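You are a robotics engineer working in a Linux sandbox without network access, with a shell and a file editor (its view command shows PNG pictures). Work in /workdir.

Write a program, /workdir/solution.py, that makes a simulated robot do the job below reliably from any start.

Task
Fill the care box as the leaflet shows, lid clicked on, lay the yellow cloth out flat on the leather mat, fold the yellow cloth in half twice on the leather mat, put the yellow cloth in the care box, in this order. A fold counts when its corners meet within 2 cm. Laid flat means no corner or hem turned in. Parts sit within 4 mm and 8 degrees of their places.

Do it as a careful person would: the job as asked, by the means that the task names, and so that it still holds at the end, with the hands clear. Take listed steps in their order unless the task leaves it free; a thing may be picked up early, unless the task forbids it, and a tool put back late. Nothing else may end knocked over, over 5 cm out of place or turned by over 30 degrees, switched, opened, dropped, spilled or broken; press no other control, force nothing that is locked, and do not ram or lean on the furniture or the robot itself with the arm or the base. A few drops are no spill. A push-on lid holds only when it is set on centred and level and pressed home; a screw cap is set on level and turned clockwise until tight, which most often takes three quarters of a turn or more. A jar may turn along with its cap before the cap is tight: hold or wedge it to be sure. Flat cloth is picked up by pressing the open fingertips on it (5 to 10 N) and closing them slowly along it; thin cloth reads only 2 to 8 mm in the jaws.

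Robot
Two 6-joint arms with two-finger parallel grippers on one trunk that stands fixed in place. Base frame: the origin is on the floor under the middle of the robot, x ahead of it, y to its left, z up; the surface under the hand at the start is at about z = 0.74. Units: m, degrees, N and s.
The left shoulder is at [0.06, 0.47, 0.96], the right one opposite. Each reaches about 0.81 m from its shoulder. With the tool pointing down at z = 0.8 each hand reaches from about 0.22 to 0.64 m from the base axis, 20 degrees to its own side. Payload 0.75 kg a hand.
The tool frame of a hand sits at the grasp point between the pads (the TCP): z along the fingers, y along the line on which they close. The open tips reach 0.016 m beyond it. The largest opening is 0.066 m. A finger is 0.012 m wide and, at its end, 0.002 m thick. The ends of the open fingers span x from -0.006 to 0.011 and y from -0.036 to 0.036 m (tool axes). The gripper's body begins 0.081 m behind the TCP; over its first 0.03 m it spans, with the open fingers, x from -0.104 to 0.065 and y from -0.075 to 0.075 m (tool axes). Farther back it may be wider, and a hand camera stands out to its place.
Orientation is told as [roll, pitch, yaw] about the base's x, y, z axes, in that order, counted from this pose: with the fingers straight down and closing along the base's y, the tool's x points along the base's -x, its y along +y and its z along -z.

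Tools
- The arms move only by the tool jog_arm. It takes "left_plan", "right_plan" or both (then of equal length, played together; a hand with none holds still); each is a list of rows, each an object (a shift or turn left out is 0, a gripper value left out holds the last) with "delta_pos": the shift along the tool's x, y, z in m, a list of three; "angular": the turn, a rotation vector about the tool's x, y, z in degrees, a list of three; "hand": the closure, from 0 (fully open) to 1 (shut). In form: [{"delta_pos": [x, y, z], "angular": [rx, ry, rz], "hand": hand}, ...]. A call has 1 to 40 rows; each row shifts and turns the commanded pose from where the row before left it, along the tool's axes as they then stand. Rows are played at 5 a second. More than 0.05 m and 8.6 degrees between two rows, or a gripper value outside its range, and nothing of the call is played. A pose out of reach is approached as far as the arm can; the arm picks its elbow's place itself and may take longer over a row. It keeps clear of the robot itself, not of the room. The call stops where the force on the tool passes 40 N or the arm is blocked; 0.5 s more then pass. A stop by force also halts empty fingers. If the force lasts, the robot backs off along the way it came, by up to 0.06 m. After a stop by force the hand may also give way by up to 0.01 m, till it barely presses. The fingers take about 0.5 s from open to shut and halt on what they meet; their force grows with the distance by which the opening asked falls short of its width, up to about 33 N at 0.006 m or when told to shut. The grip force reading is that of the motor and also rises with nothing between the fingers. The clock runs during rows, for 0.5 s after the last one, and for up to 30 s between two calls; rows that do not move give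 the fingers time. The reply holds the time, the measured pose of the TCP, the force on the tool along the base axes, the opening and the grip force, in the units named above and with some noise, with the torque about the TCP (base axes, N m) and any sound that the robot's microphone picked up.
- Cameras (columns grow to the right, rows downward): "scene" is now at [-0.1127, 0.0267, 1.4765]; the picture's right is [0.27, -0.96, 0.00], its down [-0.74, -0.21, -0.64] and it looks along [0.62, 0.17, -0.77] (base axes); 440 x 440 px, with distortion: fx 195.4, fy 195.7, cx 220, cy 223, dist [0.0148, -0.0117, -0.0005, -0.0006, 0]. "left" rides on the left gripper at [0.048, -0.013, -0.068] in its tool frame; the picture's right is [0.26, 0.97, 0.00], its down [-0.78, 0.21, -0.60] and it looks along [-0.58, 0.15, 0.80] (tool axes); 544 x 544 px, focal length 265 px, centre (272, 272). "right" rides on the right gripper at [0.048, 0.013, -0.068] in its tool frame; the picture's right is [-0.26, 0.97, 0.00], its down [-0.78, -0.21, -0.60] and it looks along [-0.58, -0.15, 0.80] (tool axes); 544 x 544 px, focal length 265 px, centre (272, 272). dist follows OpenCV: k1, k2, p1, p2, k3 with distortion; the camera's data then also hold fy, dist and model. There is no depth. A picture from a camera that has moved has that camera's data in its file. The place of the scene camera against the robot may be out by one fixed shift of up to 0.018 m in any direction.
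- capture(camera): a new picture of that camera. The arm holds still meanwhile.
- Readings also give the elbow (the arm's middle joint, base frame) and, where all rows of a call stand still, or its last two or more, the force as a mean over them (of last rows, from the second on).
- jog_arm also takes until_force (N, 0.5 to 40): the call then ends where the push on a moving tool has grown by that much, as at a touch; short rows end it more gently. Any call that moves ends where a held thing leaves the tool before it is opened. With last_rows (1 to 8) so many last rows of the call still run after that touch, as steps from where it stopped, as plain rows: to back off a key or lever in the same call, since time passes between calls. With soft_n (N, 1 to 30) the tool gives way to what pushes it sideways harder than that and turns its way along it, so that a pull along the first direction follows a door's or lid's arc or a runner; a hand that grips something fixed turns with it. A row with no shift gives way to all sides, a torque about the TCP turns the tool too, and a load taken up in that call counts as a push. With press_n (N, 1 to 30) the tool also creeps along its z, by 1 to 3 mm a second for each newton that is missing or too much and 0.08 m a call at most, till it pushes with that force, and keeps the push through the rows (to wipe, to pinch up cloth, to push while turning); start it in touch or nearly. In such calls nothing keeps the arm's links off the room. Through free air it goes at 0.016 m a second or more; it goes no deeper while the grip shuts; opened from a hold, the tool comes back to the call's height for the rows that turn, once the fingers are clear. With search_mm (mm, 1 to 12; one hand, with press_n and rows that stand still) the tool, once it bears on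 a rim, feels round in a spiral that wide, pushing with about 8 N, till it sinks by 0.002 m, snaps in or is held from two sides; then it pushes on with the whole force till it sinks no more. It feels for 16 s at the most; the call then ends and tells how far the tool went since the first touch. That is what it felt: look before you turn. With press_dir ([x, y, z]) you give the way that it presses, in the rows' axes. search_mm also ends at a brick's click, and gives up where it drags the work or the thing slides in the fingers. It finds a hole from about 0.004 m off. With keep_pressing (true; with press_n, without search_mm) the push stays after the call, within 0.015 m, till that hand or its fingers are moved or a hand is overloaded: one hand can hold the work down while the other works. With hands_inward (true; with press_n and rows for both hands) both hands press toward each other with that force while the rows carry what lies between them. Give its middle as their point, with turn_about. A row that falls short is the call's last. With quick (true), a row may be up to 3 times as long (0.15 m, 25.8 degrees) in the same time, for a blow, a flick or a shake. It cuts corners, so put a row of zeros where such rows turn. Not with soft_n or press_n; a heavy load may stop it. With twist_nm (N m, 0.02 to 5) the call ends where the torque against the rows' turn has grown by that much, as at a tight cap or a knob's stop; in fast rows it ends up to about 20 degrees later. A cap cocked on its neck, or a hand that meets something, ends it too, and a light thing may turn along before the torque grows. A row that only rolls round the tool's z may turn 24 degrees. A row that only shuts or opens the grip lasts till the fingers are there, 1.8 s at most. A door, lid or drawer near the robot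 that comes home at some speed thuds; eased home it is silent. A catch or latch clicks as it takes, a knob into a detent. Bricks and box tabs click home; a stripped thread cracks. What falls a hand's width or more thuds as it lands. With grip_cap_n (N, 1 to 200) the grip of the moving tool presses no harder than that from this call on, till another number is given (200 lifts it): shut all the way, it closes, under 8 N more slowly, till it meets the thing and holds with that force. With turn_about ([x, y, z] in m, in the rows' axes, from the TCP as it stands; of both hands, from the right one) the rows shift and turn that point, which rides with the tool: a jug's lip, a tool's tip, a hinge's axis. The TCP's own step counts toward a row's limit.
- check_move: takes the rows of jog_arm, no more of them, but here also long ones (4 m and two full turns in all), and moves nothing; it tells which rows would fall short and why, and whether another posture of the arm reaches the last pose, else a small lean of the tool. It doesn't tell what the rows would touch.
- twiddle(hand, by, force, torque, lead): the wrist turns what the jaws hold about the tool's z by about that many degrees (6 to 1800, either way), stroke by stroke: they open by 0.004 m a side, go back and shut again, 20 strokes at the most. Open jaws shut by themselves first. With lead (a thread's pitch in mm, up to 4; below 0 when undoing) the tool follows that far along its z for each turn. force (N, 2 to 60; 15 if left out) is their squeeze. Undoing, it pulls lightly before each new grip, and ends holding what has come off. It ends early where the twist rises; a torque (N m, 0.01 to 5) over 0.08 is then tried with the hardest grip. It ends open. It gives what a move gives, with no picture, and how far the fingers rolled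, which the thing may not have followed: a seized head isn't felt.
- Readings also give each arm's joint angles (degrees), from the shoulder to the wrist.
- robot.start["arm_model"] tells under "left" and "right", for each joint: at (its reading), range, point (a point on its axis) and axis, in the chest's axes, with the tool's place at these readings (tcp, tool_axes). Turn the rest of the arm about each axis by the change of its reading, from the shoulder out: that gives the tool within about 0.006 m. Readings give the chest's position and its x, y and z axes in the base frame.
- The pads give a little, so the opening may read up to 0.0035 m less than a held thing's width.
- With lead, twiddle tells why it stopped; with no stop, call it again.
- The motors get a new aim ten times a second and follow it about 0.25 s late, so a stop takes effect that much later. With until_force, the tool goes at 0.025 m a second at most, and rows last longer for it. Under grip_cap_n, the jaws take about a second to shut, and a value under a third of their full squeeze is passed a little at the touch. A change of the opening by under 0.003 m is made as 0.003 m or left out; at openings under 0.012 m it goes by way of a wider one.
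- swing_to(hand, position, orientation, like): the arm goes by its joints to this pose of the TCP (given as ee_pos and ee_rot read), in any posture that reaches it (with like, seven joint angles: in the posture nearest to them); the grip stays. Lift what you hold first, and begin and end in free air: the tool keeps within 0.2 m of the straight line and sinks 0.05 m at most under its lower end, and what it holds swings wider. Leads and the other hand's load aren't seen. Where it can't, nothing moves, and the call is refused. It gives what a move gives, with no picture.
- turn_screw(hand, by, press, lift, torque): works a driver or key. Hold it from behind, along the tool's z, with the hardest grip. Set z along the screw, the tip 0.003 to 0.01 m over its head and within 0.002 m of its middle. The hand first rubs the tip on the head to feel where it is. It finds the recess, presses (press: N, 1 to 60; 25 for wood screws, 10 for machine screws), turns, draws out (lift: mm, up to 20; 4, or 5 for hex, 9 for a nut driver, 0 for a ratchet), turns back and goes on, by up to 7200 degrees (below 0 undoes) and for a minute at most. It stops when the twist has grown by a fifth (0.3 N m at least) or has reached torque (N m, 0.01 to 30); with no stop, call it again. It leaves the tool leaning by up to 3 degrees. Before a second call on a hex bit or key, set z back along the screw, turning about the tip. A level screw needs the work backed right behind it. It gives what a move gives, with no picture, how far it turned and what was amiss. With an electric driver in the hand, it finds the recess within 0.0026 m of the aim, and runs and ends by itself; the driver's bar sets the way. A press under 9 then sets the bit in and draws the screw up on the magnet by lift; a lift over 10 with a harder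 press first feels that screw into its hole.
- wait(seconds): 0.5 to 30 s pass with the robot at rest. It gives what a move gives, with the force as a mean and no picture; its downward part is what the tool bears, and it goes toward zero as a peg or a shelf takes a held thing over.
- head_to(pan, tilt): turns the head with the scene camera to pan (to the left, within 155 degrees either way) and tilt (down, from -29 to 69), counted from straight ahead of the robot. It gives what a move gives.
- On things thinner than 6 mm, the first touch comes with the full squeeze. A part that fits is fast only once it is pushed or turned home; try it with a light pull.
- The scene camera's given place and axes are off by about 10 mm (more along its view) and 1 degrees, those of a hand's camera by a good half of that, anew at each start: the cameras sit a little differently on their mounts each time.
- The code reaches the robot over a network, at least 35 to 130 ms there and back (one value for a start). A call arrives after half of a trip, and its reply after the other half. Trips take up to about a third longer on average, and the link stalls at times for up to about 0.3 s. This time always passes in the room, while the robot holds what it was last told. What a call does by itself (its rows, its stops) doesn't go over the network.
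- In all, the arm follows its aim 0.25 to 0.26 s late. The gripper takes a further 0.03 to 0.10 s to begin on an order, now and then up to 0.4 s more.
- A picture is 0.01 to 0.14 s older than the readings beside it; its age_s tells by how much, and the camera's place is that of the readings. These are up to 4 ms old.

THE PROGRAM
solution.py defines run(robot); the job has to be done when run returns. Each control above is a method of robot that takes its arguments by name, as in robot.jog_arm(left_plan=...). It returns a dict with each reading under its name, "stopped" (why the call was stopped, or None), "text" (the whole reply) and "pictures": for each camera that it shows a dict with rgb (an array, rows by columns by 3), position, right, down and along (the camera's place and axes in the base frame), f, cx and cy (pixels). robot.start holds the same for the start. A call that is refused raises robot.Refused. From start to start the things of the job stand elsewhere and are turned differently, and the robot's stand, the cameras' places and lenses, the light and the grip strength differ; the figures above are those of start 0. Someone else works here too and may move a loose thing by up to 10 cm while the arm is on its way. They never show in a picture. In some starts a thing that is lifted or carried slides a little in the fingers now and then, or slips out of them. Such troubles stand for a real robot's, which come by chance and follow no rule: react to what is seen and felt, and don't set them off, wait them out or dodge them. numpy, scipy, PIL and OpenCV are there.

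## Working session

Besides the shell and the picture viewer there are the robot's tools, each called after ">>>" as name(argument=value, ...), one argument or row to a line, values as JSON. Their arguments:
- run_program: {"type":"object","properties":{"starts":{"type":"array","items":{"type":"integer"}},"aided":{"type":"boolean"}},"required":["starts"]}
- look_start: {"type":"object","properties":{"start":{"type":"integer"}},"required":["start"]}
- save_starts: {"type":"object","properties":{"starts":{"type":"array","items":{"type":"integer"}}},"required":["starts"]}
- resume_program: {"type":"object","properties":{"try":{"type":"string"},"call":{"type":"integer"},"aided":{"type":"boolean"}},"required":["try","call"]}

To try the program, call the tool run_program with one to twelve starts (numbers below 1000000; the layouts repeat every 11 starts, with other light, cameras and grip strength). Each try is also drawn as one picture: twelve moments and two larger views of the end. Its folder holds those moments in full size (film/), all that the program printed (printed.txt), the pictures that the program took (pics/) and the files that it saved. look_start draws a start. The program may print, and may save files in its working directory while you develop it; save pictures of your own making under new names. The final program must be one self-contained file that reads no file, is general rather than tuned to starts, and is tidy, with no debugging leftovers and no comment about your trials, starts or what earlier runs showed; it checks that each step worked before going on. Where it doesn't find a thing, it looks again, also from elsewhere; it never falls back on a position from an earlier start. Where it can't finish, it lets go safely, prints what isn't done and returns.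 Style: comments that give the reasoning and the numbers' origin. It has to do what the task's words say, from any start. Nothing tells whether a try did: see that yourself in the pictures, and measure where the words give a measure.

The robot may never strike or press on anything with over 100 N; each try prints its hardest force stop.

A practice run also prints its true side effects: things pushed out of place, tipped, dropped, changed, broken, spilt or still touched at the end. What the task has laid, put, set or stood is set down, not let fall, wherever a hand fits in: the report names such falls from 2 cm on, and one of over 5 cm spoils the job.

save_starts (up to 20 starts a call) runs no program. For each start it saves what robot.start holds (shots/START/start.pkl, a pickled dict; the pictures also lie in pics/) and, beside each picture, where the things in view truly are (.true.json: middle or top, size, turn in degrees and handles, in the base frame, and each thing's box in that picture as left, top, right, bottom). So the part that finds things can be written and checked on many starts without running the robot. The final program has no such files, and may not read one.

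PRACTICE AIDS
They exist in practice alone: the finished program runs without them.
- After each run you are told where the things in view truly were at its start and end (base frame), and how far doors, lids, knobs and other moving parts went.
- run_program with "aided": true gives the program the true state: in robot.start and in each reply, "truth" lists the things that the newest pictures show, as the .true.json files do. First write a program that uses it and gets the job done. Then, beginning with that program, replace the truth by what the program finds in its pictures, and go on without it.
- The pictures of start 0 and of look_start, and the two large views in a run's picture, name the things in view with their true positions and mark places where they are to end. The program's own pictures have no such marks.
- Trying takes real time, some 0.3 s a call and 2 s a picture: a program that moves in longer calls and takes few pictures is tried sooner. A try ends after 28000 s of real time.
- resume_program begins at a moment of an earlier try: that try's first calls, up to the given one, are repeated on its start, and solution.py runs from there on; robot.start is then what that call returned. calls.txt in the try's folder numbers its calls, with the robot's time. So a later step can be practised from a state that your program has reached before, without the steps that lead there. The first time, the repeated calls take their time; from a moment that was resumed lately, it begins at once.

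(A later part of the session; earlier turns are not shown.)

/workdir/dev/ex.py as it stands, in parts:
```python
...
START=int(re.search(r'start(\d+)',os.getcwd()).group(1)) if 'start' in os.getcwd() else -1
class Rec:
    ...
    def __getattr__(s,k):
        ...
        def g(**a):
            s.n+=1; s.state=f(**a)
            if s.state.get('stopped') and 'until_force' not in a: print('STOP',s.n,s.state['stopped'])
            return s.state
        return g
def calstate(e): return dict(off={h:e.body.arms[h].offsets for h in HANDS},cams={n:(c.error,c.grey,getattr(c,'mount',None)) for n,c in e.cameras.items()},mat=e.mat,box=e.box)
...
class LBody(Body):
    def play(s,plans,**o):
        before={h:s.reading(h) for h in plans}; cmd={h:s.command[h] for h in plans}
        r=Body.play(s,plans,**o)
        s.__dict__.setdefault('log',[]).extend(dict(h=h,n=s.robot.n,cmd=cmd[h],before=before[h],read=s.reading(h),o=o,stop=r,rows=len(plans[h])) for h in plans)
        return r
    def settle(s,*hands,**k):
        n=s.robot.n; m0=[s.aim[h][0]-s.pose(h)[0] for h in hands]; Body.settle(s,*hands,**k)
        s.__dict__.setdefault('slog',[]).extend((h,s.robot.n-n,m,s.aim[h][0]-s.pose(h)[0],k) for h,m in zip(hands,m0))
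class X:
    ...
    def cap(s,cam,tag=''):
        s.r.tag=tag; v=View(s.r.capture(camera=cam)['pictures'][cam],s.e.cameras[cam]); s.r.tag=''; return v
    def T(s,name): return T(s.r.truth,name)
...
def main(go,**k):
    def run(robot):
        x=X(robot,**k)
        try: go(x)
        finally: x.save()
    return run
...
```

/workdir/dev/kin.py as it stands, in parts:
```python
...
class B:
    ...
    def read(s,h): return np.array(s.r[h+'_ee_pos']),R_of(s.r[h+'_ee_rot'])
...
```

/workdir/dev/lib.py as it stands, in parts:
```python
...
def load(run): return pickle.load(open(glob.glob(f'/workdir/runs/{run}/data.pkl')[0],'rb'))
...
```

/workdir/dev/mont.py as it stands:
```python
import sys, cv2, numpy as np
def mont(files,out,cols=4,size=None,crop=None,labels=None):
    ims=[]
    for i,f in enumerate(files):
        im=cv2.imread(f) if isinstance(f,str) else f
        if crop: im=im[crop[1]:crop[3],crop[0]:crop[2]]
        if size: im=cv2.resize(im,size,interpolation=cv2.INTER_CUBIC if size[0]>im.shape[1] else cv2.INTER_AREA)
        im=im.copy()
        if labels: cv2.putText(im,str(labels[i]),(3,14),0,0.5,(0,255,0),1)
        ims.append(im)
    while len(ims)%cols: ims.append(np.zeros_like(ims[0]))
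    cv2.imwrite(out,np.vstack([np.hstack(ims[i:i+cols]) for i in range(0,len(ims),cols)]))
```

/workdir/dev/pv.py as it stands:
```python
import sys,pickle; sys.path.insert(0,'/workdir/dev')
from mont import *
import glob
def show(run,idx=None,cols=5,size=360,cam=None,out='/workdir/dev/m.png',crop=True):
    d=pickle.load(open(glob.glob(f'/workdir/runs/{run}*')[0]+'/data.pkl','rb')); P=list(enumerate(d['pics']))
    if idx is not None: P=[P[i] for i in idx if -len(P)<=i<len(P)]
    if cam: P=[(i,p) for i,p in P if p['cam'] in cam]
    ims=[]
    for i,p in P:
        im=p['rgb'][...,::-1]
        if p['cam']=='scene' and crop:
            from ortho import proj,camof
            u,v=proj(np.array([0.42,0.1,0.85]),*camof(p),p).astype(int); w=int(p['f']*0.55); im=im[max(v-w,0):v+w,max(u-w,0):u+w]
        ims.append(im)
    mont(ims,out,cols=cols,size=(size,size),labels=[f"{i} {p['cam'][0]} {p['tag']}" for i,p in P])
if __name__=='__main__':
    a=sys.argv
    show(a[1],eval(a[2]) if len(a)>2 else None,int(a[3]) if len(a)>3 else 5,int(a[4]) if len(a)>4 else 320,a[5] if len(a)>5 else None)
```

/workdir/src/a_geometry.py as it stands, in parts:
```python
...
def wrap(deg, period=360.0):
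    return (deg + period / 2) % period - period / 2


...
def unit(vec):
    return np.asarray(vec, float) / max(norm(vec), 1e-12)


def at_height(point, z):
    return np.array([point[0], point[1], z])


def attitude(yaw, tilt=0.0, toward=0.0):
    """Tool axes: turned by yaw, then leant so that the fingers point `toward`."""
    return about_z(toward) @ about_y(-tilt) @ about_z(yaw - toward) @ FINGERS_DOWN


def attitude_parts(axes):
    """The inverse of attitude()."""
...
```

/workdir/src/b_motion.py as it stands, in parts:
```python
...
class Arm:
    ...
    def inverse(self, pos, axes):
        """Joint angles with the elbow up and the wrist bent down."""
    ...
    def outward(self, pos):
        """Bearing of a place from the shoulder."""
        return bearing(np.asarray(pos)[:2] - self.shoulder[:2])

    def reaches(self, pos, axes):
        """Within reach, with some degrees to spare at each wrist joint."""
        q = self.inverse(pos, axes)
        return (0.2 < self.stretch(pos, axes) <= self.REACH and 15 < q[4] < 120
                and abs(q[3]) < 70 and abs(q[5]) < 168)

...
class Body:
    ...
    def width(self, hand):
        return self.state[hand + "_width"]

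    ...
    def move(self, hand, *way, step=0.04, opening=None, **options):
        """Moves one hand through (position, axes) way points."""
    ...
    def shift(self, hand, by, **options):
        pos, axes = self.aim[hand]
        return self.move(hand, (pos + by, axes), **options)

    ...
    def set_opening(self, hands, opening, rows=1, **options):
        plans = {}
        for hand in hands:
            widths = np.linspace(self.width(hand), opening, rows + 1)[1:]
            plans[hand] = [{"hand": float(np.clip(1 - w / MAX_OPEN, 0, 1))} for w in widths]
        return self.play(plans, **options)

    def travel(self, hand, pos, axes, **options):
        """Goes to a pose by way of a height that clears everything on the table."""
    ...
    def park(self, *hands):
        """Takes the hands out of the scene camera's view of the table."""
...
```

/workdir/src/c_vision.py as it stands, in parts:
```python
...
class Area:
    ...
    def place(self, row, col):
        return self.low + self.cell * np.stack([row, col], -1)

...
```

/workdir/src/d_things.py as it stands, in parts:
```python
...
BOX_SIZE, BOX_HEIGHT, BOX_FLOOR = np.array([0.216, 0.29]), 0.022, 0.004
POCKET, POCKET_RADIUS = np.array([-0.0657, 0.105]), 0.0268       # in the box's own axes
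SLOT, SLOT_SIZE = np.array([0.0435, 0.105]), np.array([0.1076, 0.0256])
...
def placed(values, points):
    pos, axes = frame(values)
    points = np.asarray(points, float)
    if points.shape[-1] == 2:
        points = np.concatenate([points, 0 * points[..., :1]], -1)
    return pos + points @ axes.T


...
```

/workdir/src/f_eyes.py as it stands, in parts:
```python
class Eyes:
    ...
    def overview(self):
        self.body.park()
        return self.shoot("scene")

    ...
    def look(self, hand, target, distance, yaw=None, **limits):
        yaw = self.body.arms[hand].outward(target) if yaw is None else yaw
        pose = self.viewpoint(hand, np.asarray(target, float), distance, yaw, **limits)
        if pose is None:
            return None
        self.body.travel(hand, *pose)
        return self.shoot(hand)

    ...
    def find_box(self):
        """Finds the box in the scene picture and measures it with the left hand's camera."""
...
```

View /workdir/dev/m.png

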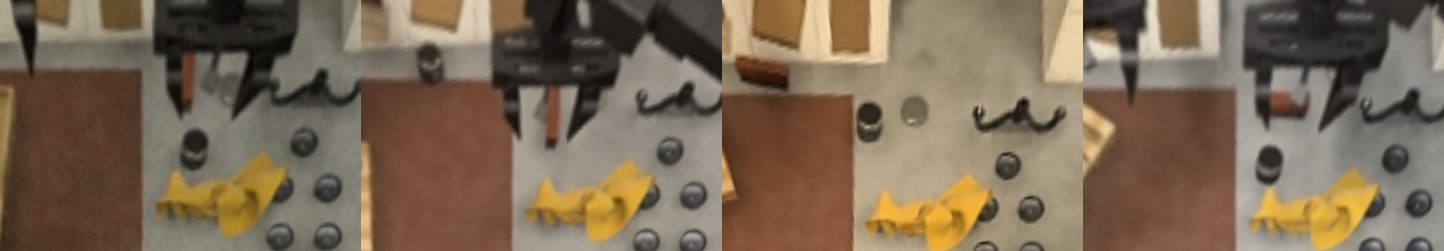

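```bash
cd /workdir; cat >> src/d_things.py <<'E'


class Part:
    """A part of the kit.  Its place is the x, y, z of its top's middle, and its yaw."""

    def __init__(self, name, width, height, hold, steepest, length=None):
        self.name, self.width, self.height, self.length = name, width, height, length
        self.hold = hold                # the fingertips grip this far below the top
        self.steepest = steepest        # the lean at which the hand camera nears the table


# The tin and the brush stand 0.020 and 0.017 out of the box, so the fingers stay above it.
TIN = Part("tin", 0.052, 0.038, hold=0.014, steepest=50)
LID = Part("lid", 0.057, 0.011, hold=0.009, steepest=40)
BRUSH = Part("brush", 0.024, 0.035, hold=0.012, steepest=50, length=0.106)
E
cat > dev/t_items.py <<'E'
from ex import *
PAD=np.array([0.004,0,TIP])
def grip_pose(part,place,axes):
    tilt=np.radians(attitude_parts(axes)[1]); hold=min(part.hold,part.height-0.001-0.005*np.sin(tilt))
    ahead=unit(at_height(axes[:,2],0))*hold/2*np.tan(tilt)
    return place[:3]-hold*UP+ahead-axes@PAD,axes
def choose(x,part,place):
    best=None
    for h in HANDS:
        A=x.b.arms[h]; out=A.outward(place)
        for off in range(-60,61,5):
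            skew=abs(wrap(out+off-place[3],180)) if part.length else 0
            if skew>50: continue
            for tilt in range(0 if h=='left' else 18,part.steepest+1):
                pose=grip_pose(part,place,attitude(out+off,tilt,out+off))
                if A.reaches(*pose):
                    c=tilt+0.1*abs(off)+0.35*skew
                    if best is None or c<best[0]: best=(c,h,pose,tilt,off,skew)
                    break
    print(part.name,best[1],best[3:]); return best[1],best[2]
def truth(x,part,names={'tin':'polish tin','lid':'polish tin lid','brush':'polish brush'}):
    t=x.T(names[part.name]); off=x.e.mat[:3]-np.array([0.455,0.195+0.05*(START%11==8),0.742])
    return np.r_[at_height(t['centre'],t['foot_top_z'][1])+off,t['yaw']],t['tilt']
def take(x,h,part,pose):
    b=x.b; pos,R=pose; w=min(MAX_OPEN,part.width+0.042)
    b.travel(h,pos+(part.hold+0.035)*UP,R,opening=w); b.settle(h); x.cap(h,'hover '+part.name)
    b.move(h,(pos+0.004*UP,R),step=0.02); b.move(h,pose); b.settle(h,within=0.001,tries=3)
    b.play({h:[{'hand':1.0}]},grip_cap_n=20); b.play({h:[{}]}); W=b.width(h)
    b.shift(h,0.05*UP,step=0.015); x.cap(h,'held '+part.name); print(' W',W,b.width(h),b.state[h+'_finger_force'])
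def go(x):
    b,e=x.b,x.e; x.r.tag='overview'; e.overview()
    for h,c,yaw in(('right',[0.55,-0.12,0.74],0),('right',[0.55,-0.12,0.74],70),('left',[0.6,0.1,0.74],-20)):
        x.r.tag='wide'; e.look(h,c,0.33,yaw); b.park(h) if yaw else 0
    x.r.tag=''; box=e.find_box(); A=b.arms['left']
    # box away
    goal=np.array([0.45,e.mat[1]+0.31,box[2],-90]); opts=[]
    for side in(1,-1):
      for turn in(90,270):
        for gy in(90,-90):
            g=goal.copy(); g[3]=box[3]+wrap(gy-box[3]); way=[]
            for t in np.linspace(0,1,9):
                v=box[:4]+(g-box[:4])*t; R=attitude(v[3]+turn); way.append((placed(v,[side*0.105,0,-0.012])-R@PAD+0.002*(t>0)*UP,R))
            if all(A.reaches(*p) for p in way): opts.append((abs(g[3]-box[3])+(60 if gy==90 else 0)+0.1*max(abs(A.inverse(*p)[5]) for p in way),way))
    way=min(opts,key=lambda o:o[0])[1]; b.travel('left',way[0][0]+0.035*UP,way[0][1],opening=0.03); b.settle('left'); b.move('left',way[0],step=0.015); b.settle('left')
    b.play({'left':[{'hand':1.0}]},grip_cap_n=200); b.move('left',*way[1:],step=0.015); b.settle('left'); b.set_opening(['left'],0.03); b.shift('left',0.05*UP); b.set_opening(['left'],0.066)
    box=e.find_box(); print('box',box)
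    stage=np.array([0.40,e.mat[1]-0.13-0.05*(START%11==8),e.mat[2]])
    for part in(TIN,LID,BRUSH):
        e.overview(); place,_=truth(x,part); h,pose=choose(x,part,place); take(x,h,part,pose)
        tilt=attitude_parts(pose[1])[1]; out=b.arms[h].outward(stage); pos,R=grip_pose(part,np.r_[stage+part.height*UP,0],attitude(out,tilt,out))
        b.move(h,(pos+0.05*UP,R),step=0.03); b.move(h,(pos+0.006*UP,R),step=0.015); b.settle(h,within=0.002); b.move(h,(pos-0.001*UP,R)); b.settle(h,within=0.002,tries=1)
        b.set_opening([h],MAX_OPEN); b.shift(h,0.05*UP,step=0.02); b.park(h); x.cap('scene'); place,tl=truth(x,part); print(' staged',place[:3]-stage,round(place[3]-out),tl)
        h='left'; tgt=placed(box,SLOT if part.length else POCKET); yaw=0; gy=-40
        if part.length: gy=min((place[3]+k*180 for k in(-2,-1,0,1,2)),key=lambda y:abs(y+50)); yaw=wrap(box[3]+90,180)-90
        take(x,h,part,grip_pose(part,place,attitude(gy)))
        floor=box[2]-BOX_HEIGHT+BOX_FLOOR; top_=floor+(TIN.height+0.001 if part is LID else part.height); above=0.016 if part is LID else 0.024
        pos,R=grip_pose(part,np.r_[at_height(tgt,top_),0],attitude(yaw))
        b.move(h,(at_height(b.aim[h][0],pos[2]+above+0.02),b.aim[h][1]),(pos+(above+0.02)*UP,R),step=0.03); b.move(h,(pos+above*UP,R),step=0.01); b.settle(h,within=0.0006)
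        x.cap(h,'over '+part.name); p,tl=truth(x,part); print(' over',((p[:3]-at_height(tgt,top_))*1000).round(1),p[3],tl)
        b.move(h,(pos+(above-0.006)*UP,R),step=0.004)
        b.play({h:[{}]*5},press_n=10,search_mm=4); print(' search',((b.pose(h)[0]-pos)*1000).round(1),b.state['text'][:260].split('time')[0],b.state.get('sound'))
        x.cap(h,'in '+part.name); b.set_opening([h],min(MAX_OPEN,part.width+0.02)); b.shift(h,0.04*UP,step=0.015)
        if part is LID:
            pos=at_height(tgt,top_)-R@PAD; b.set_opening([h],0); b.move(h,(pos+0.008*UP,R),step=0.015); b.settle(h); b.move(h,(pos+0.002*UP,R))
            b.play({h:[{}]*12},press_n=25); print(' press',((b.pose(h)[0]-pos)*1000).round(1),b.state['left_wrist_force'],{k:v for k,v in b.state.items() if not k.startswith(('left','right','chest','head','t','pic'))})
            b.shift(h,0.05*UP,step=0.015)
        b.set_opening([h],MAX_OPEN); x.cap(h,'done '+part.name); p,tl=truth(x,part); print(' done',((p[:3]-at_height(tgt,top_))*1000).round(1),p[3],tl)
        if part is not BRUSH: box=e.find_box()
    b.park()
E
cat > solution.py <<'E'
import sys; sys.path.insert(0,'/workdir/dev')
from t_items import *
run=main(go,survey=True)
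E
cp -r dev/cal dev/cal_old; sed -i 's/s.e.survey(); pickle.dump(calstate(s.e),open(f,.wb.));/s.e.survey(); pickle.dump(calstate(s.e),open(f,"wb"));/' dev/ex.py
```

```text
(no output)
```

>>> run_program(
  starts=[7,10],
  aided=true,
)

```text
start 7: the program crashed; ended at 190 s after 138 calls; force stops 0; side effects: care box is still touched; care box does not stay where it was left; picture: runs/052_start7/film.png
truly, at the start (base frame, m): care box middle [0.454, 0.416, 0.753], turned 59.0 degrees; polish tin middle [0.493, -0.046, 0.759], turned -85.0 degrees; polish brush middle [0.628, -0.075, 0.757], turned -74.0 degrees; polish tin lid middle [0.661, 0.113, 0.747], turned 31.0 degrees; yellow cloth middle [0.389, -0.132, 0.758], its own corners [[0.358, -0.022, 0.741], [0.364, -0.124, 0.741], [0.49, -0.229, 0.741], [0.319, -0.151, 0.741]], 24% lying open; leather mat top [0.455, 0.195, 0.742], turned -90.0 degrees; care box top [0.486, 0.397, 0.747], turned 59.0 degrees; drip pan middle [0.315, -0.26, 0.745], turned -90.0 degrees; drip pan middle [0.41, -0.26, 0.745], turned -90.0 degrees; drip pan middle [0.315, -0.355, 0.745], turned -90.0 degrees; drip pan middle [0.41, -0.355, 0.745], turned -90.0 degrees; drip pan middle [0.5, -0.307, 0.745], turned -90.0 degrees
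truly, at the end (base frame, m): care box middle [0.386, 0.539, 0.989], turned 95.0 degrees; polish tin middle [0.401, 0.079, 0.761], turned -65.0 degrees; polish brush middle [0.628, -0.075, 0.757], turned -74.0 degrees; polish tin lid middle [0.661, 0.113, 0.747], turned 31.0 degrees; yellow cloth middle [0.389, -0.132, 0.758], its own corners [[0.358, -0.022, 0.741], [0.364, -0.124, 0.741], [0.49, -0.229, 0.741], [0.319, -0.151, 0.741]], 24% lying open; leather mat top [0.455, 0.195, 0.742], turned -90.0 degrees; flat offcut middle [0.265, 0.752, 0.888], turned -173.0 degrees; drip pan middle [0.315, -0.355, 0.745], turned -90.0 degrees; drip pan middle [0.41, -0.355, 0.745], turned -90.0 degrees; long candle arm middle [0.31, -0.595, 0.769], turned -90.0 degrees; drip pan middle [0.315, -0.26, 0.745], turned -90.0 degrees; drip pan middle [0.41, -0.26, 0.745], turned -90.0 degrees; drip pan middle [0.5, -0.307, 0.745], turned -90.0 degrees; large forged hook middle [0.07, 0.73, 0.883], turned -172.0 degrees; candlestick foot middle [0.49, -0.595, 0.819], turned -90.0 degrees; short candle arm middle [0.585, -0.32, 0.767], turned -90.0 degrees
survey [ 0.464  0.198  0.741 -0.107] [  0.464   0.418   0.763 238.862  -0.624   0.189] 70.5 55
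box [ 0.451  0.508  0.76  89.939  0.23   0.113]
tin right (18, 0, 0)
 W 0.051 0.051 18.4
 staged [0.001 0.    0.038] -129 0
 W 0.051 0.0515 1.1
STOP 121 stopped in row 1 (left hand): the held thing left the tool; the commanded pose is now the measured one
 over [  64.8 -360.8   -0.8] -65.0 0
 search [  1.7  -4.8 -21.4]  None
 done [  64.8 -360.8   -0.8] -65.0 0
Traceback (most recent call last):
  File "/workdir/dev/ex.py", line 62, in run
    try: go(x)
         ~~^^^
  File "/workdir/dev/t_items.py", line 68, in go
    if part is not BRUSH: box=e.find_box()
                              ~~~~~~~~~~^^
  File "/workdir/src/f_eyes.py", line 96, in find_box
    raise Trouble("the box was not found")
lib.Trouble: the box was not found

start 10: the program ran to its end; ended at 312 s after 264 calls; force stops 0; side effects: none; picture: runs/052_start10/film.png
truly, at the start (base frame, m): care box middle [0.491, 0.42, 0.753], turned -123.0 degrees; polish tin middle [0.479, -0.052, 0.759], turned 141.0 degrees; polish brush middle [0.599, -0.077, 0.757], turned -94.0 degrees; polish tin lid middle [0.688, -0.198, 0.745], turned -65.0 degrees; yellow cloth middle [0.389, -0.132, 0.758], its own corners [[0.358, -0.022, 0.741], [0.364, -0.124, 0.741], [0.49, -0.229, 0.741], [0.319, -0.151, 0.741]], 24% lying open; leather mat top [0.455, 0.195, 0.742], turned -90.0 degrees; care box top [0.46, 0.441, 0.746], turned -123.0 degrees; drip pan middle [0.315, -0.26, 0.745], turned -90.0 degrees; drip pan middle [0.41, -0.26, 0.745], turned -90.0 degrees; drip pan middle [0.5, -0.307, 0.745], turned -90.0 degrees; drip pan middle [0.315, -0.355, 0.745], turned -90.0 degrees; drip pan middle [0.41, -0.355, 0.745], turned -90.0 degrees; short candle arm middle [0.585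, -0.32, 0.767], turned -90.0 degrees
truly, at the end (base frame, m): care box middle [0.452, 0.507, 0.751], turned -91.0 degrees; polish brush middle [0.557, 0.462, 0.762], turned -91.0 degrees; polish tin lid middle [0.557, 0.571, 0.78], turned 13.0 degrees; yellow cloth middle [0.389, -0.132, 0.758], its own corners [[0.358, -0.022, 0.741], [0.364, -0.124, 0.741], [0.49, -0.229, 0.741], [0.319, -0.151, 0.741]], 24% lying open; leather mat top [0.455, 0.195, 0.742], turned -90.0 degrees; care box top [0.415, 0.507, 0.745], turned -91.0 degrees; drip pan middle [0.315, -0.355, 0.745], turned -90.0 degrees; flat offcut middle [0.265, 0.752, 0.888], turned -173.0 degrees; drip pan middle [0.41, -0.355, 0.745], turned -90.0 degrees; long candle arm middle [0.31, -0.595, 0.769], turned -90.0 degrees; drip pan middle [0.315, -0.26, 0.745], turned -90.0 degrees; drip pan middle [0.41, -0.26, 0.745], turned -90.0 degrees; drip pan middle [0.5, -0.307, 0.745], turned -90.0 degrees; candlestick foot middle [0.49, -0.595, 0.819], turned -90.0 degrees; large forged hook middle [0.07, 0.73, 0.883], turned -172.0 degrees; short candle arm middle [0.585, -0.32, 0.767], turned -90.0 degrees
survey [0.458 0.196 0.742 0.58 ] [  0.491   0.422   0.764 237.119  -0.592  -0.169] 69.8 55
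box [  0.449   0.507   0.762 270.172  -0.069  -0.254]
tin right (18, 0, 0)
 W 0.0507 0.0507 22.3
 staged [-0.001  0.     0.038] 96 0
 W 0.0509 0.0509 21.7
 over [ 4.3 -1.7 23. ] -166.0 0
STOP 132 stopped in row 5 (left hand): it sank and bears again, or is held from two sides; the commanded pose is now the measured one
 search [1.9 0.3 0.8]  None
 done [ 6.3 -0.7  1. ] -167.0 0
lid right (30, 0, 0)
 W 0.0559 0.0559 22.6
 staged [0.001 0.001 0.011] -88 0
 W 0.055 0.055 21.7
 over [ 0.7 -1.5 16. ] 13.0 4
STOP 190 stopped in row 5 (left hand): it sank and bears again, or is held from two sides; the commanded pose is now the measured one
 search [2.  0.3 2.5]  None
 press [4.5 1.3 2. ] [-6.1, -1.4, 26.5] {'stopped': None}
 done [ 6.7 -0.5  2. ] 13.0 0
brush right (29, 30, np.float64(19.99262388584529))
 W 0.0231 0.0231 21.8
 staged [-0.001  0.     0.035] -182 0
 W 0.0231 0.0231 22.0
 over [ 3.9  0.1 21.2] -90.0 0
STOP 258 stopped in row 5 (left hand): it sank and bears again, or is held from two sides; the commanded pose is now the measured one
 search [-5.1 -0.5  4. ]  None
 done [ 1.9 -0.9  1.2] -91.0 0
```

```bash
cd /workdir; sed -n '186,200p' runs/052_start10/calls.txt | tr '\n' ';'; grep -il click runs/052_start10/*.txt; python3 - <<'E'
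import sys; sys.path.insert(0,'/workdir/dev')
from lib import *
d=load('052_start10'); print([(i,p['tag']) for i,p in enumerate(d['pics']) if p['tag']]); print(set(k for p in d['pics'] for k in p['state'])); print([t for t in d['pics'][-1]['truth'] if 'polish' in t['name']])
from pv import show
show('052_start10',[i for i,p in enumerate(d['pics']) if p['tag'].split(' ')[0] in('hover','over','done') or p['tag']=='held lid'][:14],5,310)
E
```

```text
186 219.1 s jog_arm;187 219.8 s jog_arm;188 219.9 s capture;189 220.9 s jog_arm;190 224.0 s jog_arm;191 224.1 s capture;192 225.6 s jog_arm;193 226.7 s jog_arm;194 227.9 s jog_arm;195 228.8 s jog_arm;196 229.6 s jog_arm;197 230.3 s jog_arm;198 233.3 s jog_arm;199 234.7 s jog_arm;200 235.8 s jog_arm;[(18, 'overview'), (19, 'wide'), (20, 'wide'), (21, 'wide'), (27, 'hover tin'), (28, 'held tin'), (30, 'hover tin'), (31, 'held tin'), (32, 'over tin'), (33, 'in tin'), (34, 'done tin'), (38, 'hover lid'), (39, 'held lid'), (41, 'hover lid'), (42, 'held lid'), (43, 'over lid'), (44, 'in lid'), (45, 'done lid'), (49, 'hover brush'), (50, 'held brush'), (52, 'hover brush'), (53, 'held brush'), (54, 'over brush'), (55, 'in brush'), (56, 'done brush')]
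{'heard', 'chest axes', 'left_width', 'stopped in row 5 (left hand)', 'chest position', 'right_finger_force', 'time', 'right_joint angles', 'head pan, tilt', 'left_mean force', 'stopped', "left joints allow a turn about the tool's z of", 'right_width', 'right_ee_pos', 'the left tool went since the first touch', 'right_elbow', 'right_ee_rot', 'left_finger_force', 'right_wrist_force', 'right_mean force', "right joints allow a turn about the tool's z of", 'right_ft_torque', 'left_elbow', 'left_ft_torque', 'left_joint angles', 'left_ee_rot', 'left_wrist_force', 'left_ee_pos'}
[{'name': 'polish brush', 'centre': [0.557, 0.462, 0.762], 'size': [0.106, 0.024, 0.035], 'yaw': -91.0, 'tilt': 0, 'foot_top_z': [0.745, 0.78]}, {'name': 'polish tin lid', 'centre': [0.557, 0.571, 0.78], 'size': [0.057, 0.057, 0.011], 'yaw': 13.0, 'tilt': 0, 'foot_top_z': [0.774, 0.785]}]
```

View /workdir/dev/m.png

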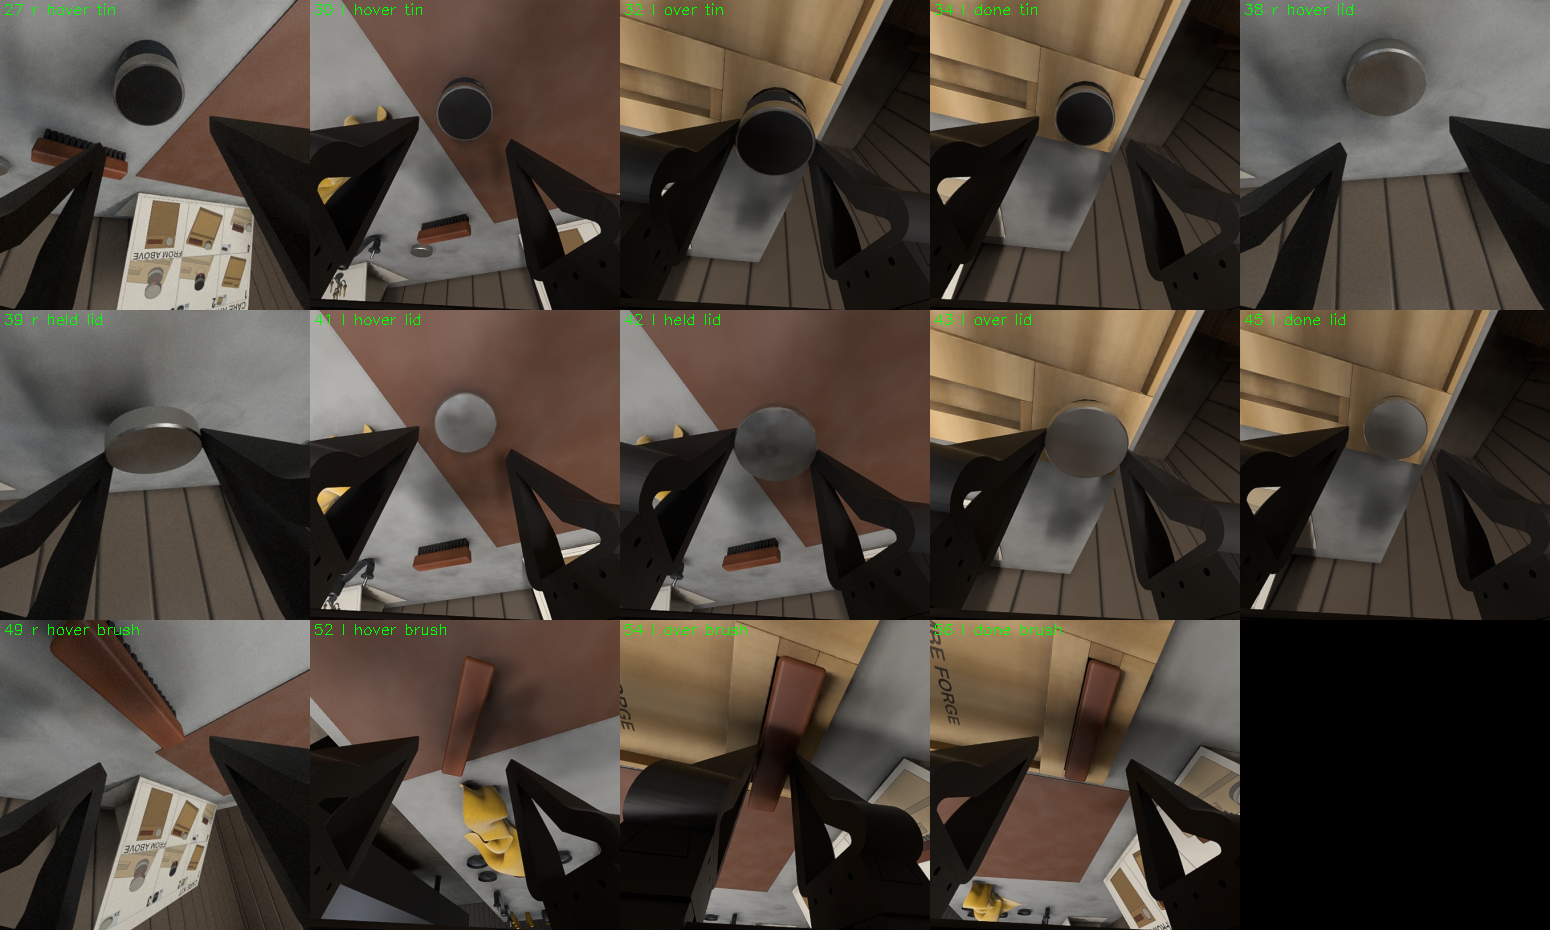

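```bash
cd /workdir; python3 - <<'E'
import sys; sys.path.insert(0,'/workdir/dev')
from lib import *
for r in('052_start10','052_start7'):
  d=load(r)
  for i,p in enumerate(d['pics']):
    s=p['state']
    if 'heard' in s or 'the left tool went since the first touch' in s: print(i,p['tag'],{k:v for k,v in s.items() if k in('heard','the left tool went since the first touch',"left joints allow a turn about the tool's z of")})
E
python3 - <<'E'
import re
s=open('/workdir/dev/ex.py').read()
s=s.replace("            return s.state\n        return g","            if s.state.get('heard'): print('HEARD',s.n,s.state['heard'])\n            return s.state\n        return g")
s=s.replace("print('STOP',s.n,s.state['stopped'])","print('STOP',s.n,s.state['stopped'].split(';')[0][8:90])")
open('/workdir/dev/ex.py','w').write(s)
s=open('/workdir/dev/t_items.py').read()
s=s.replace("""        take(x,h,part,grip_pose(part,place,attitude(gy)))
""","""        take(x,h,part,grip_pose(part,place,attitude(gy)))
        if b.state['left_finger_force']<10: print('slipped'); x.cap(h,'slip'); b.set_opening([h],MAX_OPEN); b.park(); continue
""").replace("; x.cap(h,'held '+part.name); print(' W',W,b.width(h),b.state[h+'_finger_force'])","; x.cap(h,'held '+part.name); print(' W',W,b.width(h),b.state[h+'_finger_force']) if b.state[h+'_finger_force']<15 else 0")
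s=s.replace("print(' over',","b.width(h)>0.01 or 1/0; print(' over',").replace("; print(' staged',place[:3]-stage,round(place[3]-out),tl)","").replace("; print('box',box)","")
open('/workdir/dev/t_items.py','w').write(s)
E
```

```text
33 in tin {"left joints allow a turn about the tool's z of": [160.0, -180.0], 'the left tool went since the first touch': [0.0016, 0.0003, -0.0164]}
44 in lid {"left joints allow a turn about the tool's z of": [160.0, -180.0], 'the left tool went since the first touch': [0.0013, 0.0004, -0.0107], 'heard': 'snap'}
55 in brush {"left joints allow a turn about the tool's z of": [80.0, -260.0], 'the left tool went since the first touch': [-0.0077, -0.0023, -0.0158]}
33 in tin {"left joints allow a turn about the tool's z of": [180.0, -170.0], 'the left tool went since the first touch': [-0.0002, -0.0022, 0.0003]}
```

>>> run_program(
  starts=[3,6,8,9,15],
  aided=true,
)

```text
start 3: the program ran to its end; ended at 324 s after 258 calls; force stops 0; side effects: none; picture: runs/053_start3/film.png
truly, at the start (base frame, m): care box middle [0.387, 0.442, 0.752], turned -178.0 degrees; polish tin middle [0.661, 0.179, 0.76], turned -9.0 degrees; polish brush middle [0.559, -0.066, 0.757], turned -2.0 degrees; polish tin lid middle [0.614, -0.151, 0.745], turned 100.0 degrees; yellow cloth middle [0.389, -0.132, 0.758], its own corners [[0.358, -0.022, 0.741], [0.364, -0.124, 0.741], [0.49, -0.228, 0.741], [0.319, -0.151, 0.741]], 24% lying open; leather mat top [0.455, 0.195, 0.742], turned -90.0 degrees; care box top [0.385, 0.479, 0.746], turned -178.0 degrees; drip pan middle [0.315, -0.26, 0.745], turned -90.0 degrees; drip pan middle [0.41, -0.26, 0.745], turned -90.0 degrees; drip pan middle [0.5, -0.307, 0.745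], turned -90.0 degrees; drip pan middle [0.315, -0.355, 0.745], turned -90.0 degrees; drip pan middle [0.41, -0.355, 0.745], turned -90.0 degrees; care kit leaflet middle [0.812, 0.159, 0.873], turned -87.0 degrees; short candle arm middle [0.585, -0.32, 0.767], turned -90.0 degrees
truly, at the end (base frame, m): care box middle [0.459, 0.507, 0.751], turned -90.0 degrees; polish brush middle [0.562, 0.461, 0.764], turned 90.0 degrees; polish tin lid middle [0.564, 0.572, 0.78], turned 165.0 degrees; yellow cloth middle [0.389, -0.132, 0.758], its own corners [[0.358, -0.022, 0.741], [0.364, -0.124, 0.741], [0.49, -0.228, 0.741], [0.319, -0.151, 0.741]], 24% lying open; leather mat top [0.455, 0.195, 0.742], turned -90.0 degrees; care box top [0.422, 0.507, 0.745], turned -90.0 degrees; drip pan middle [0.315, -0.355, 0.745], turned -90.0 degrees; drip pan middle [0.41, -0.355, 0.745], turned -90.0 degrees; flat offcut middle [0.265, 0.752, 0.888], turned -173.0 degrees; long candle arm middle [0.31, -0.595, 0.769], turned -90.0 degrees; drip pan middle [0.315, -0.26, 0.745], turned -90.0 degrees; drip pan middle [0.41, -0.26, 0.745], turned -90.0 degrees; drip pan middle [0.5, -0.307, 0.745], turned -90.0 degrees; candlestick foot middle [0.49, -0.595, 0.819], turned -90.0 degrees; short candle arm middle [0.585, -0.32, 0.767], turned -90.0 degrees; large forged hook middle [0.07, 0.73, 0.883], turned -172.0 degrees
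survey [0.452 0.199 0.741 0.416] [  0.383   0.447   0.762 182.568  -0.87    0.22 ] 70.1 55
tin left (23, 0, 0)
 over [ 3.  -1.6 25.6] 7.0 1
STOP 134 in row 5 (left hand): it sank and bears again, or is held from two sides
 search [ 2.6  1.3 -1.8]  None
 done [ 6.  -1.6  2.6] 7.0 0
lid right (18, 0, 0)
 over [ 4.6 -1.7 20.6] 169.0 0
STOP 189 in row 5 (left hand): it sank and bears again, or is held from two sides
HEARD 189 snap
 search [-1.7 -0.9 -2.3]  None
 press [5.3 1.1 1.3] [-12.8, -2.7, 27.4] {'stopped': None}
 done [ 4.6 -2.7  3.6] 165.0 0
brush right (19, -30, np.float64(11.457559680662996))
 over [ 1.8 -2.8 28.6] 90.0 0
STOP 252 in row 5 (left hand): it sank and bears again, or is held from two sides
 search [-4.4 -1.3 -1.2]  None
 done [-2.2 -3.8  4.6] 90.0 0

start 6: the program ran to its end; ended at 292 s after 235 calls; force stops 0; side effects: none; picture: runs/053_start6/film.png
truly, at the start (base frame, m): care box middle [0.489, 0.421, 0.753], turned -162.0 degrees; polish tin middle [0.576, -0.02, 0.759], turned -97.0 degrees; polish brush middle [0.676, 0.196, 0.757], turned -101.0 degrees; polish tin lid middle [0.616, -0.114, 0.745], turned -123.0 degrees; yellow cloth middle [0.389, -0.132, 0.758], its own corners [[0.358, -0.022, 0.741], [0.364, -0.124, 0.741], [0.49, -0.229, 0.741], [0.319, -0.151, 0.741]], 24% lying open; leather mat top [0.455, 0.195, 0.742], turned -90.0 degrees; care box top [0.478, 0.456, 0.746], turned -162.0 degrees; long candle arm middle [0.31, -0.595, 0.769], turned -90.0 degrees; candlestick foot middle [0.49, -0.595, 0.819], turned -90.0 degrees; drip pan middle [0.41, -0.355, 0.745], turned -90.0 degrees; drip pan middle [0.315, -0.355, 0.745], turned -90.0 degrees; candlestick leaflet middle [0.779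, -0.595, 0.873], turned -90.0 degrees; drip pan middle [0.5, -0.307, 0.745], turned -90.0 degrees
truly, at the end (base frame, m): care box middle [0.45, 0.504, 0.751], turned -90.0 degrees; polish brush middle [0.552, 0.457, 0.764], turned -91.0 degrees; polish tin lid middle [0.555, 0.569, 0.78], turned -76.0 degrees; yellow cloth middle [0.389, -0.132, 0.758], its own corners [[0.358, -0.022, 0.741], [0.364, -0.124, 0.741], [0.49, -0.229, 0.741], [0.319, -0.151, 0.741]], 24% lying open; leather mat top [0.455, 0.195, 0.742], turned -90.0 degrees; care box top [0.413, 0.504, 0.745], turned -90.0 degrees; drip pan middle [0.315, -0.355, 0.745], turned -90.0 degrees; flat offcut middle [0.265, 0.752, 0.888], turned -173.0 degrees; drip pan middle [0.41, -0.355, 0.745], turned -90.0 degrees; long candle arm middle [0.31, -0.595, 0.769], turned -90.0 degrees; drip pan middle [0.315, -0.26, 0.745], turned -90.0 degrees; drip pan middle [0.41, -0.26, 0.745], turned -90.0 degrees; drip pan middle [0.5, -0.307, 0.745], turned -90.0 degrees; candlestick foot middle [0.49, -0.595, 0.819], turned -90.0 degrees; large forged hook middle [0.07, 0.73, 0.883], turned -172.0 degrees; short candle arm middle [0.585, -0.32, 0.767], turned -90.0 degrees
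survey [0.456 0.197 0.742 0.347] [  0.488   0.422   0.764 197.981  -0.494  -0.191] 69.6 55
tin right (30, 0, 0)
STOP 119 in row 4 (left hand): the held thing left the tool
 W 0.051 0.0038 0.0
slipped
lid right (22, 0, 0)
HEARD 139 snap
 over [ 3.4 -1.  22.8] -71.0 8
STOP 165 in row 5 (left hand): it sank and bears again, or is held from two sides
 search [ 1.1  0.4 -0.4]  None
 press [3.5 1.2 2.4] [-11.0, -2.9, 26.2] {'stopped': None}
 done [ 3.4 -2.   1.8] -76.0 0
brush left (31, -30, np.float64(47.17734684330691))
 over [ 3.7 -3.9 22.9] -90.0 0
STOP 229 in row 5 (left hand): it sank and bears again, or is held from two sides
 search [-2.2  0.2  4.2]  None
 done [-0.3 -2.9  2.9] -91.0 0

start 8: the program ran to its end; ended at 336 s after 263 calls; force stops 1, the hardest at 41 N; side effects: none; picture: runs/053_start8/film.png
truly, at the start (base frame, m): care box middle [0.537, 0.444, 0.753], turned -9.0 degrees; polish tin middle [0.483, -0.009, 0.759], turned 81.0 degrees; polish brush middle [0.625, 0.081, 0.759], turned 124.0 degrees; polish tin lid middle [0.615, -0.061, 0.745], turned -85.0 degrees; yellow cloth middle [0.389, -0.082, 0.758], its own corners [[0.358, 0.028, 0.741], [0.364, -0.074, 0.741], [0.49, -0.179, 0.741], [0.319, -0.101, 0.741]], 24% lying open; leather mat top [0.455, 0.245, 0.742], turned -90.0 degrees; care box top [0.531, 0.408, 0.747], turned -9.0 degrees; drip pan middle [0.315, -0.21, 0.745], turned -90.0 degrees; drip pan middle [0.41, -0.21, 0.745], turned -90.0 degrees; care kit leaflet middle [0.805, 0.309, 0.873], turned -87.0 degrees; drip pan middle [0.315, -0.305, 0.745], turned -90.0 degrees; drip pan middle [0.41, -0.305, 0.745], turned -90.0 degrees
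truly, at the end (base frame, m): care box middle [0.457, 0.553, 0.751], turned -90.0 degrees; polish tin middle [0.559, 0.62, 0.773], turned 116.0 degrees; polish brush middle [0.571, 0.466, 0.774], turned 91.0 degrees; polish tin lid middle [0.566, 0.626, 0.795], turned -24.0 degrees; yellow cloth middle [0.389, -0.083, 0.758], its own corners [[0.354, 0.024, 0.741], [0.364, -0.074, 0.741], [0.49, -0.179, 0.741], [0.319, -0.101, 0.741]], 24% lying open; leather mat top [0.455, 0.245, 0.742], turned -90.0 degrees; care box top [0.42, 0.553, 0.745], turned -90.0 degrees; long candle arm middle [0.31, -0.545, 0.769], turned -90.0 degrees; drip pan middle [0.315, -0.305, 0.745], turned -90.0 degrees; drip pan middle [0.41, -0.305, 0.745], turned -90.0 degrees; candlestick foot middle [0.49, -0.545, 0.819], turned -90.0 degrees; drip pan middle [0.315, -0.21, 0.745], turned -90.0 degrees; flat offcut middle [0.265, 0.802, 0.888], turned -173.0 degrees; drip pan middle [0.41, -0.21, 0.745], turned -90.0 degrees; drip pan middle [0.5, -0.257, 0.745], turned -90.0 degrees; short candle arm middle [0.585, -0.27, 0.767], turned -90.0 degrees
survey [0.453 0.25  0.742 0.359] [  0.533   0.45    0.764 351.25   -0.627   0.052] 70.4 55
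tin left (14, 0, 0)
 over [ 6.8 -1.4 24.8] 119.0 0
STOP 130 in row 5 (left hand): it sank and bears again, or is held from two sides
 search [-2.8  1.2  9.1]  None
 done [ 3.8  0.6 28.8] 110.0 33
lid right (31, 0, 0)
 over [ 5.4 -1.6 23.7] -29.0 5
STOP 190 in row 5 (left hand): it sank and bears again, or is held from two sides
 search [-0.2  1.4 -3.1]  None
STOP 199 in row 1 (left hand): the force on the tool passed its limit at 41 N (the readings
 press [15.5 14.  14.7] [-8.7, -1.8, 24.4] {'stopped': None, 'stops so far': '1, the hardest at 41 N'}
 done [ 7.4  5.4 25.7] -24.0 15
brush left (30, -20, np.float64(1.7215847166706624))
STOP 225 in row 5 (left hand): the held thing left the tool
 over [  2.4 -45.3  24. ] 89.0 90
 search [9.1 1.3 3.4]  None
 done [ 12.4 -44.3   9. ] 91.0 90

start 9: the program crashed; ended at 316 s after 259 calls; force stops 0; side effects: none; picture: runs/053_start9/film.png
truly, at the start (base frame, m): care box middle [0.414, 0.419, 0.753], turned 177.0 degrees; polish tin middle [0.59, -0.036, 0.759], turned -91.0 degrees; polish brush middle [0.645, -0.203, 0.757], turned -90.0 degrees; polish tin lid middle [0.522, -0.143, 0.745], turned 49.0 degrees; yellow cloth middle [0.389, -0.132, 0.758], its own corners [[0.358, -0.022, 0.741], [0.364, -0.124, 0.741], [0.49, -0.229, 0.741], [0.319, -0.151, 0.741]], 24% lying open; leather mat top [0.455, 0.195, 0.742], turned -90.0 degrees; care box top [0.416, 0.456, 0.746], turned 177.0 degrees; long candle arm middle [0.31, -0.595, 0.769], turned -90.0 degrees; candlestick foot middle [0.49, -0.595, 0.819], turned -90.0 degrees; care kit leaflet middle [0.771, 0.144, 0.873], turned -89.0 degrees; drip pan middle [0.41, -0.355, 0.745], turned -90.0 degrees; drip pan middle [0.315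, -0.355, 0.745], turned -90.0 degrees
truly, at the end (base frame, m): care box middle [0.448, 0.507, 0.751], turned -90.0 degrees; polish brush middle [0.636, -0.192, 0.752], turned -115.0 degrees; polish tin lid middle [0.554, 0.573, 0.78], turned 108.0 degrees; yellow cloth middle [0.389, -0.132, 0.758], its own corners [[0.358, -0.022, 0.741], [0.364, -0.124, 0.741], [0.49, -0.229, 0.741], [0.319, -0.151, 0.741]], 24% lying open; leather mat top [0.455, 0.195, 0.742], turned -90.0 degrees; care box top [0.411, 0.507, 0.745], turned -90.0 degrees; drip pan middle [0.315, -0.355, 0.745], turned -90.0 degrees; drip pan middle [0.41, -0.355, 0.745], turned -90.0 degrees; long candle arm middle [0.31, -0.595, 0.769], turned -90.0 degrees; drip pan middle [0.315, -0.26, 0.745], turned -90.0 degrees; care kit leaflet middle [0.771, 0.144, 0.873], turned -89.0 degrees; drip pan middle [0.41, -0.26, 0.745], turned -90.0 degrees; drip pan middle [0.5, -0.307, 0.745], turned -90.0 degrees; candlestick foot middle [0.49, -0.595, 0.819], turned -90.0 degrees; flat offcut middle [0.265, 0.752, 0.888], turned -173.0 degrees; short candle arm middle [0.585, -0.32, 0.767], turned -90.0 degrees
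survey [0.459 0.195 0.742 0.144] [  0.418   0.419   0.763 176.941  -0.735   0.132] 72.0 55
tin right (30, 0, 0)
 over [-0.5 -0.8 25.7] -33.0 0
STOP 135 in row 5 (left hand): it sank and bears again, or is held from two sides
 search [ 1.9  0.7 -1.7]  None
 done [2.5 0.2 1.7] -33.0 0
lid right (18, 0, 0)
 over [-0.6 -1.  14.6] 111.0 0
STOP 193 in row 5 (left hand): it sank and bears again, or is held from two sides
HEARD 193 snap
 search [ 1.   0.7 -0.5]  None
 press [4.7 0.  1.6] [-8.4, -2.1, 26.8] {'stopped': None}
 done [4.4 1.  2.6] 108.0 0
brush right (22, 35, np.float64(30.628327505906213))
STOP 224 in row 4 (right hand): the held thing left the tool
 W 0.0231 0.0 5.6
 W 0.0 0.0 10.2
Traceback (most recent call last):
  File "/workdir/dev/ex.py", line 63, in run
    try: go(x)
         ~~^^^
  File "/workdir/dev/t_items.py", line 60, in go
    x.cap(h,'over '+part.name); p,tl=truth(x,part); b.width(h)>0.01 or 1/0; print(' over',((p[:3]-at_height(tgt,top_))*1000).round(1),p[3],tl)
                                                                       ~^~
ZeroDivisionError: division by zero

start 15: the program crashed; ended at 231 s after 197 calls; force stops 1, the hardest at 40 N; side effects: care tin is still touched; care tin does not stay where it was left; picture: runs/053_start15/film.png
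truly, at the start (base frame, m): care box middle [0.489, 0.428, 0.752], turned -101.0 degrees; polish tin middle [0.465, -0.044, 0.759], turned -2.0 degrees; polish brush middle [0.68, -0.155, 0.757], turned -9.0 degrees; polish tin lid middle [0.568, -0.142, 0.745], turned 91.0 degrees; yellow cloth middle [0.389, -0.132, 0.758], its own corners [[0.358, -0.022, 0.741], [0.364, -0.124, 0.741], [0.49, -0.229, 0.741], [0.319, -0.151, 0.741]], 24% lying open; leather mat top [0.455, 0.195, 0.742], turned -90.0 degrees; care box top [0.453, 0.435, 0.746], turned -101.0 degrees; drip pan middle [0.315, -0.26, 0.745], turned -90.0 degrees; drip pan middle [0.41, -0.26, 0.745], turned -90.0 degrees; drip pan middle [0.315, -0.355, 0.745], turned -90.0 degrees
truly, at the end (base frame, m): care box middle [0.45, 0.51, 0.751], turned -91.0 degrees; polish tin middle [0.553, 0.575, 0.773], turned 50.0 degrees; polish brush middle [0.68, -0.155, 0.757], turned -9.0 degrees; polish tin lid middle [0.575, -0.085, 0.745], turned 94.0 degrees; yellow cloth middle [0.389, -0.132, 0.758], its own corners [[0.358, -0.022, 0.741], [0.364, -0.124, 0.741], [0.49, -0.229, 0.741], [0.319, -0.151, 0.741]], 24% lying open; leather mat top [0.455, 0.195, 0.742], turned -90.0 degrees; care box top [0.413, 0.511, 0.745], turned -91.0 degrees; drip pan middle [0.315, -0.355, 0.745], turned -90.0 degrees; flat offcut middle [0.265, 0.752, 0.888], turned -173.0 degrees; drip pan middle [0.41, -0.355, 0.745], turned -90.0 degrees; long candle arm middle [0.31, -0.595, 0.769], turned -90.0 degrees; drip pan middle [0.315, -0.26, 0.745], turned -90.0 degrees; drip pan middle [0.41, -0.26, 0.745], turned -90.0 degrees; drip pan middle [0.5, -0.307, 0.745], turned -90.0 degrees; candlestick foot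 middle [0.49, -0.595, 0.819], turned -90.0 degrees; short candle arm middle [0.585, -0.32, 0.767], turned -90.0 degrees
survey [0.466 0.196 0.743 0.181] [  0.498   0.428   0.764 259.011  -0.63   -0.293] 69.4 55
tin right (18, 0, 0)
 over [ 3.3 -0.1 23.4] 50.0 1
STOP 144 in row 5 (left hand): it sank and bears again, or is held from two sides
 search [ 0.4  1.6 11.3]  None
 done [ 2.3  0.9 24.4] 52.0 27
lid right (18, 0, 0)
STOP 165 in row 1 (right hand): the force on the tool passed its limit at 40 N (the reading
 W 0.0451 0.0453 0.2
Traceback (most recent call last):
  File "/workdir/dev/ex.py", line 63, in run
    try: go(x)
         ~~^^^
  File "/workdir/dev/t_items.py", line 60, in go
    x.cap(h,'over '+part.name); p,tl=truth(x,part); b.width(h)>0.01 or 1/0; print(' over',((p[:3]-at_height(tgt,top_))*1000).round(1),p[3],tl)
                                                                       ~^~
ZeroDivisionError: division by zero
```

```bash
cd /workdir/dev; python3 - <<'E'
from lib import *
ims=[]
def crop(r,tag,k,c,s):
    d=load(r); p=[p for p in d['pics'] if p['tag']==tag][k]; im=p['rgb'][c[1]-s:c[1]+s,c[0]-s:c[0]+s,::-1]
    ims.append(cv2.resize(np.uint8(255*(im/255.)**0.7),(390,390),interpolation=cv2.INTER_CUBIC))
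crop('053_start3','over tin',0,(272,230),110); crop('053_start8','done tin',0,(272,190),110); crop('053_start3','over lid',0,(272,230),110); crop('053_start9','hover lid',0,(272,170),110)
crop('053_start3','over brush',0,(290,200),180); crop('053_start8','done brush',0,(272,200),200); crop('053_start6','hover brush',0,(272,200),200); crop('053_start9','hover tin',0,(272,150),110)
mont(ims,'/workdir/dev/m.png',4)
E
```

```text
(no output)
```

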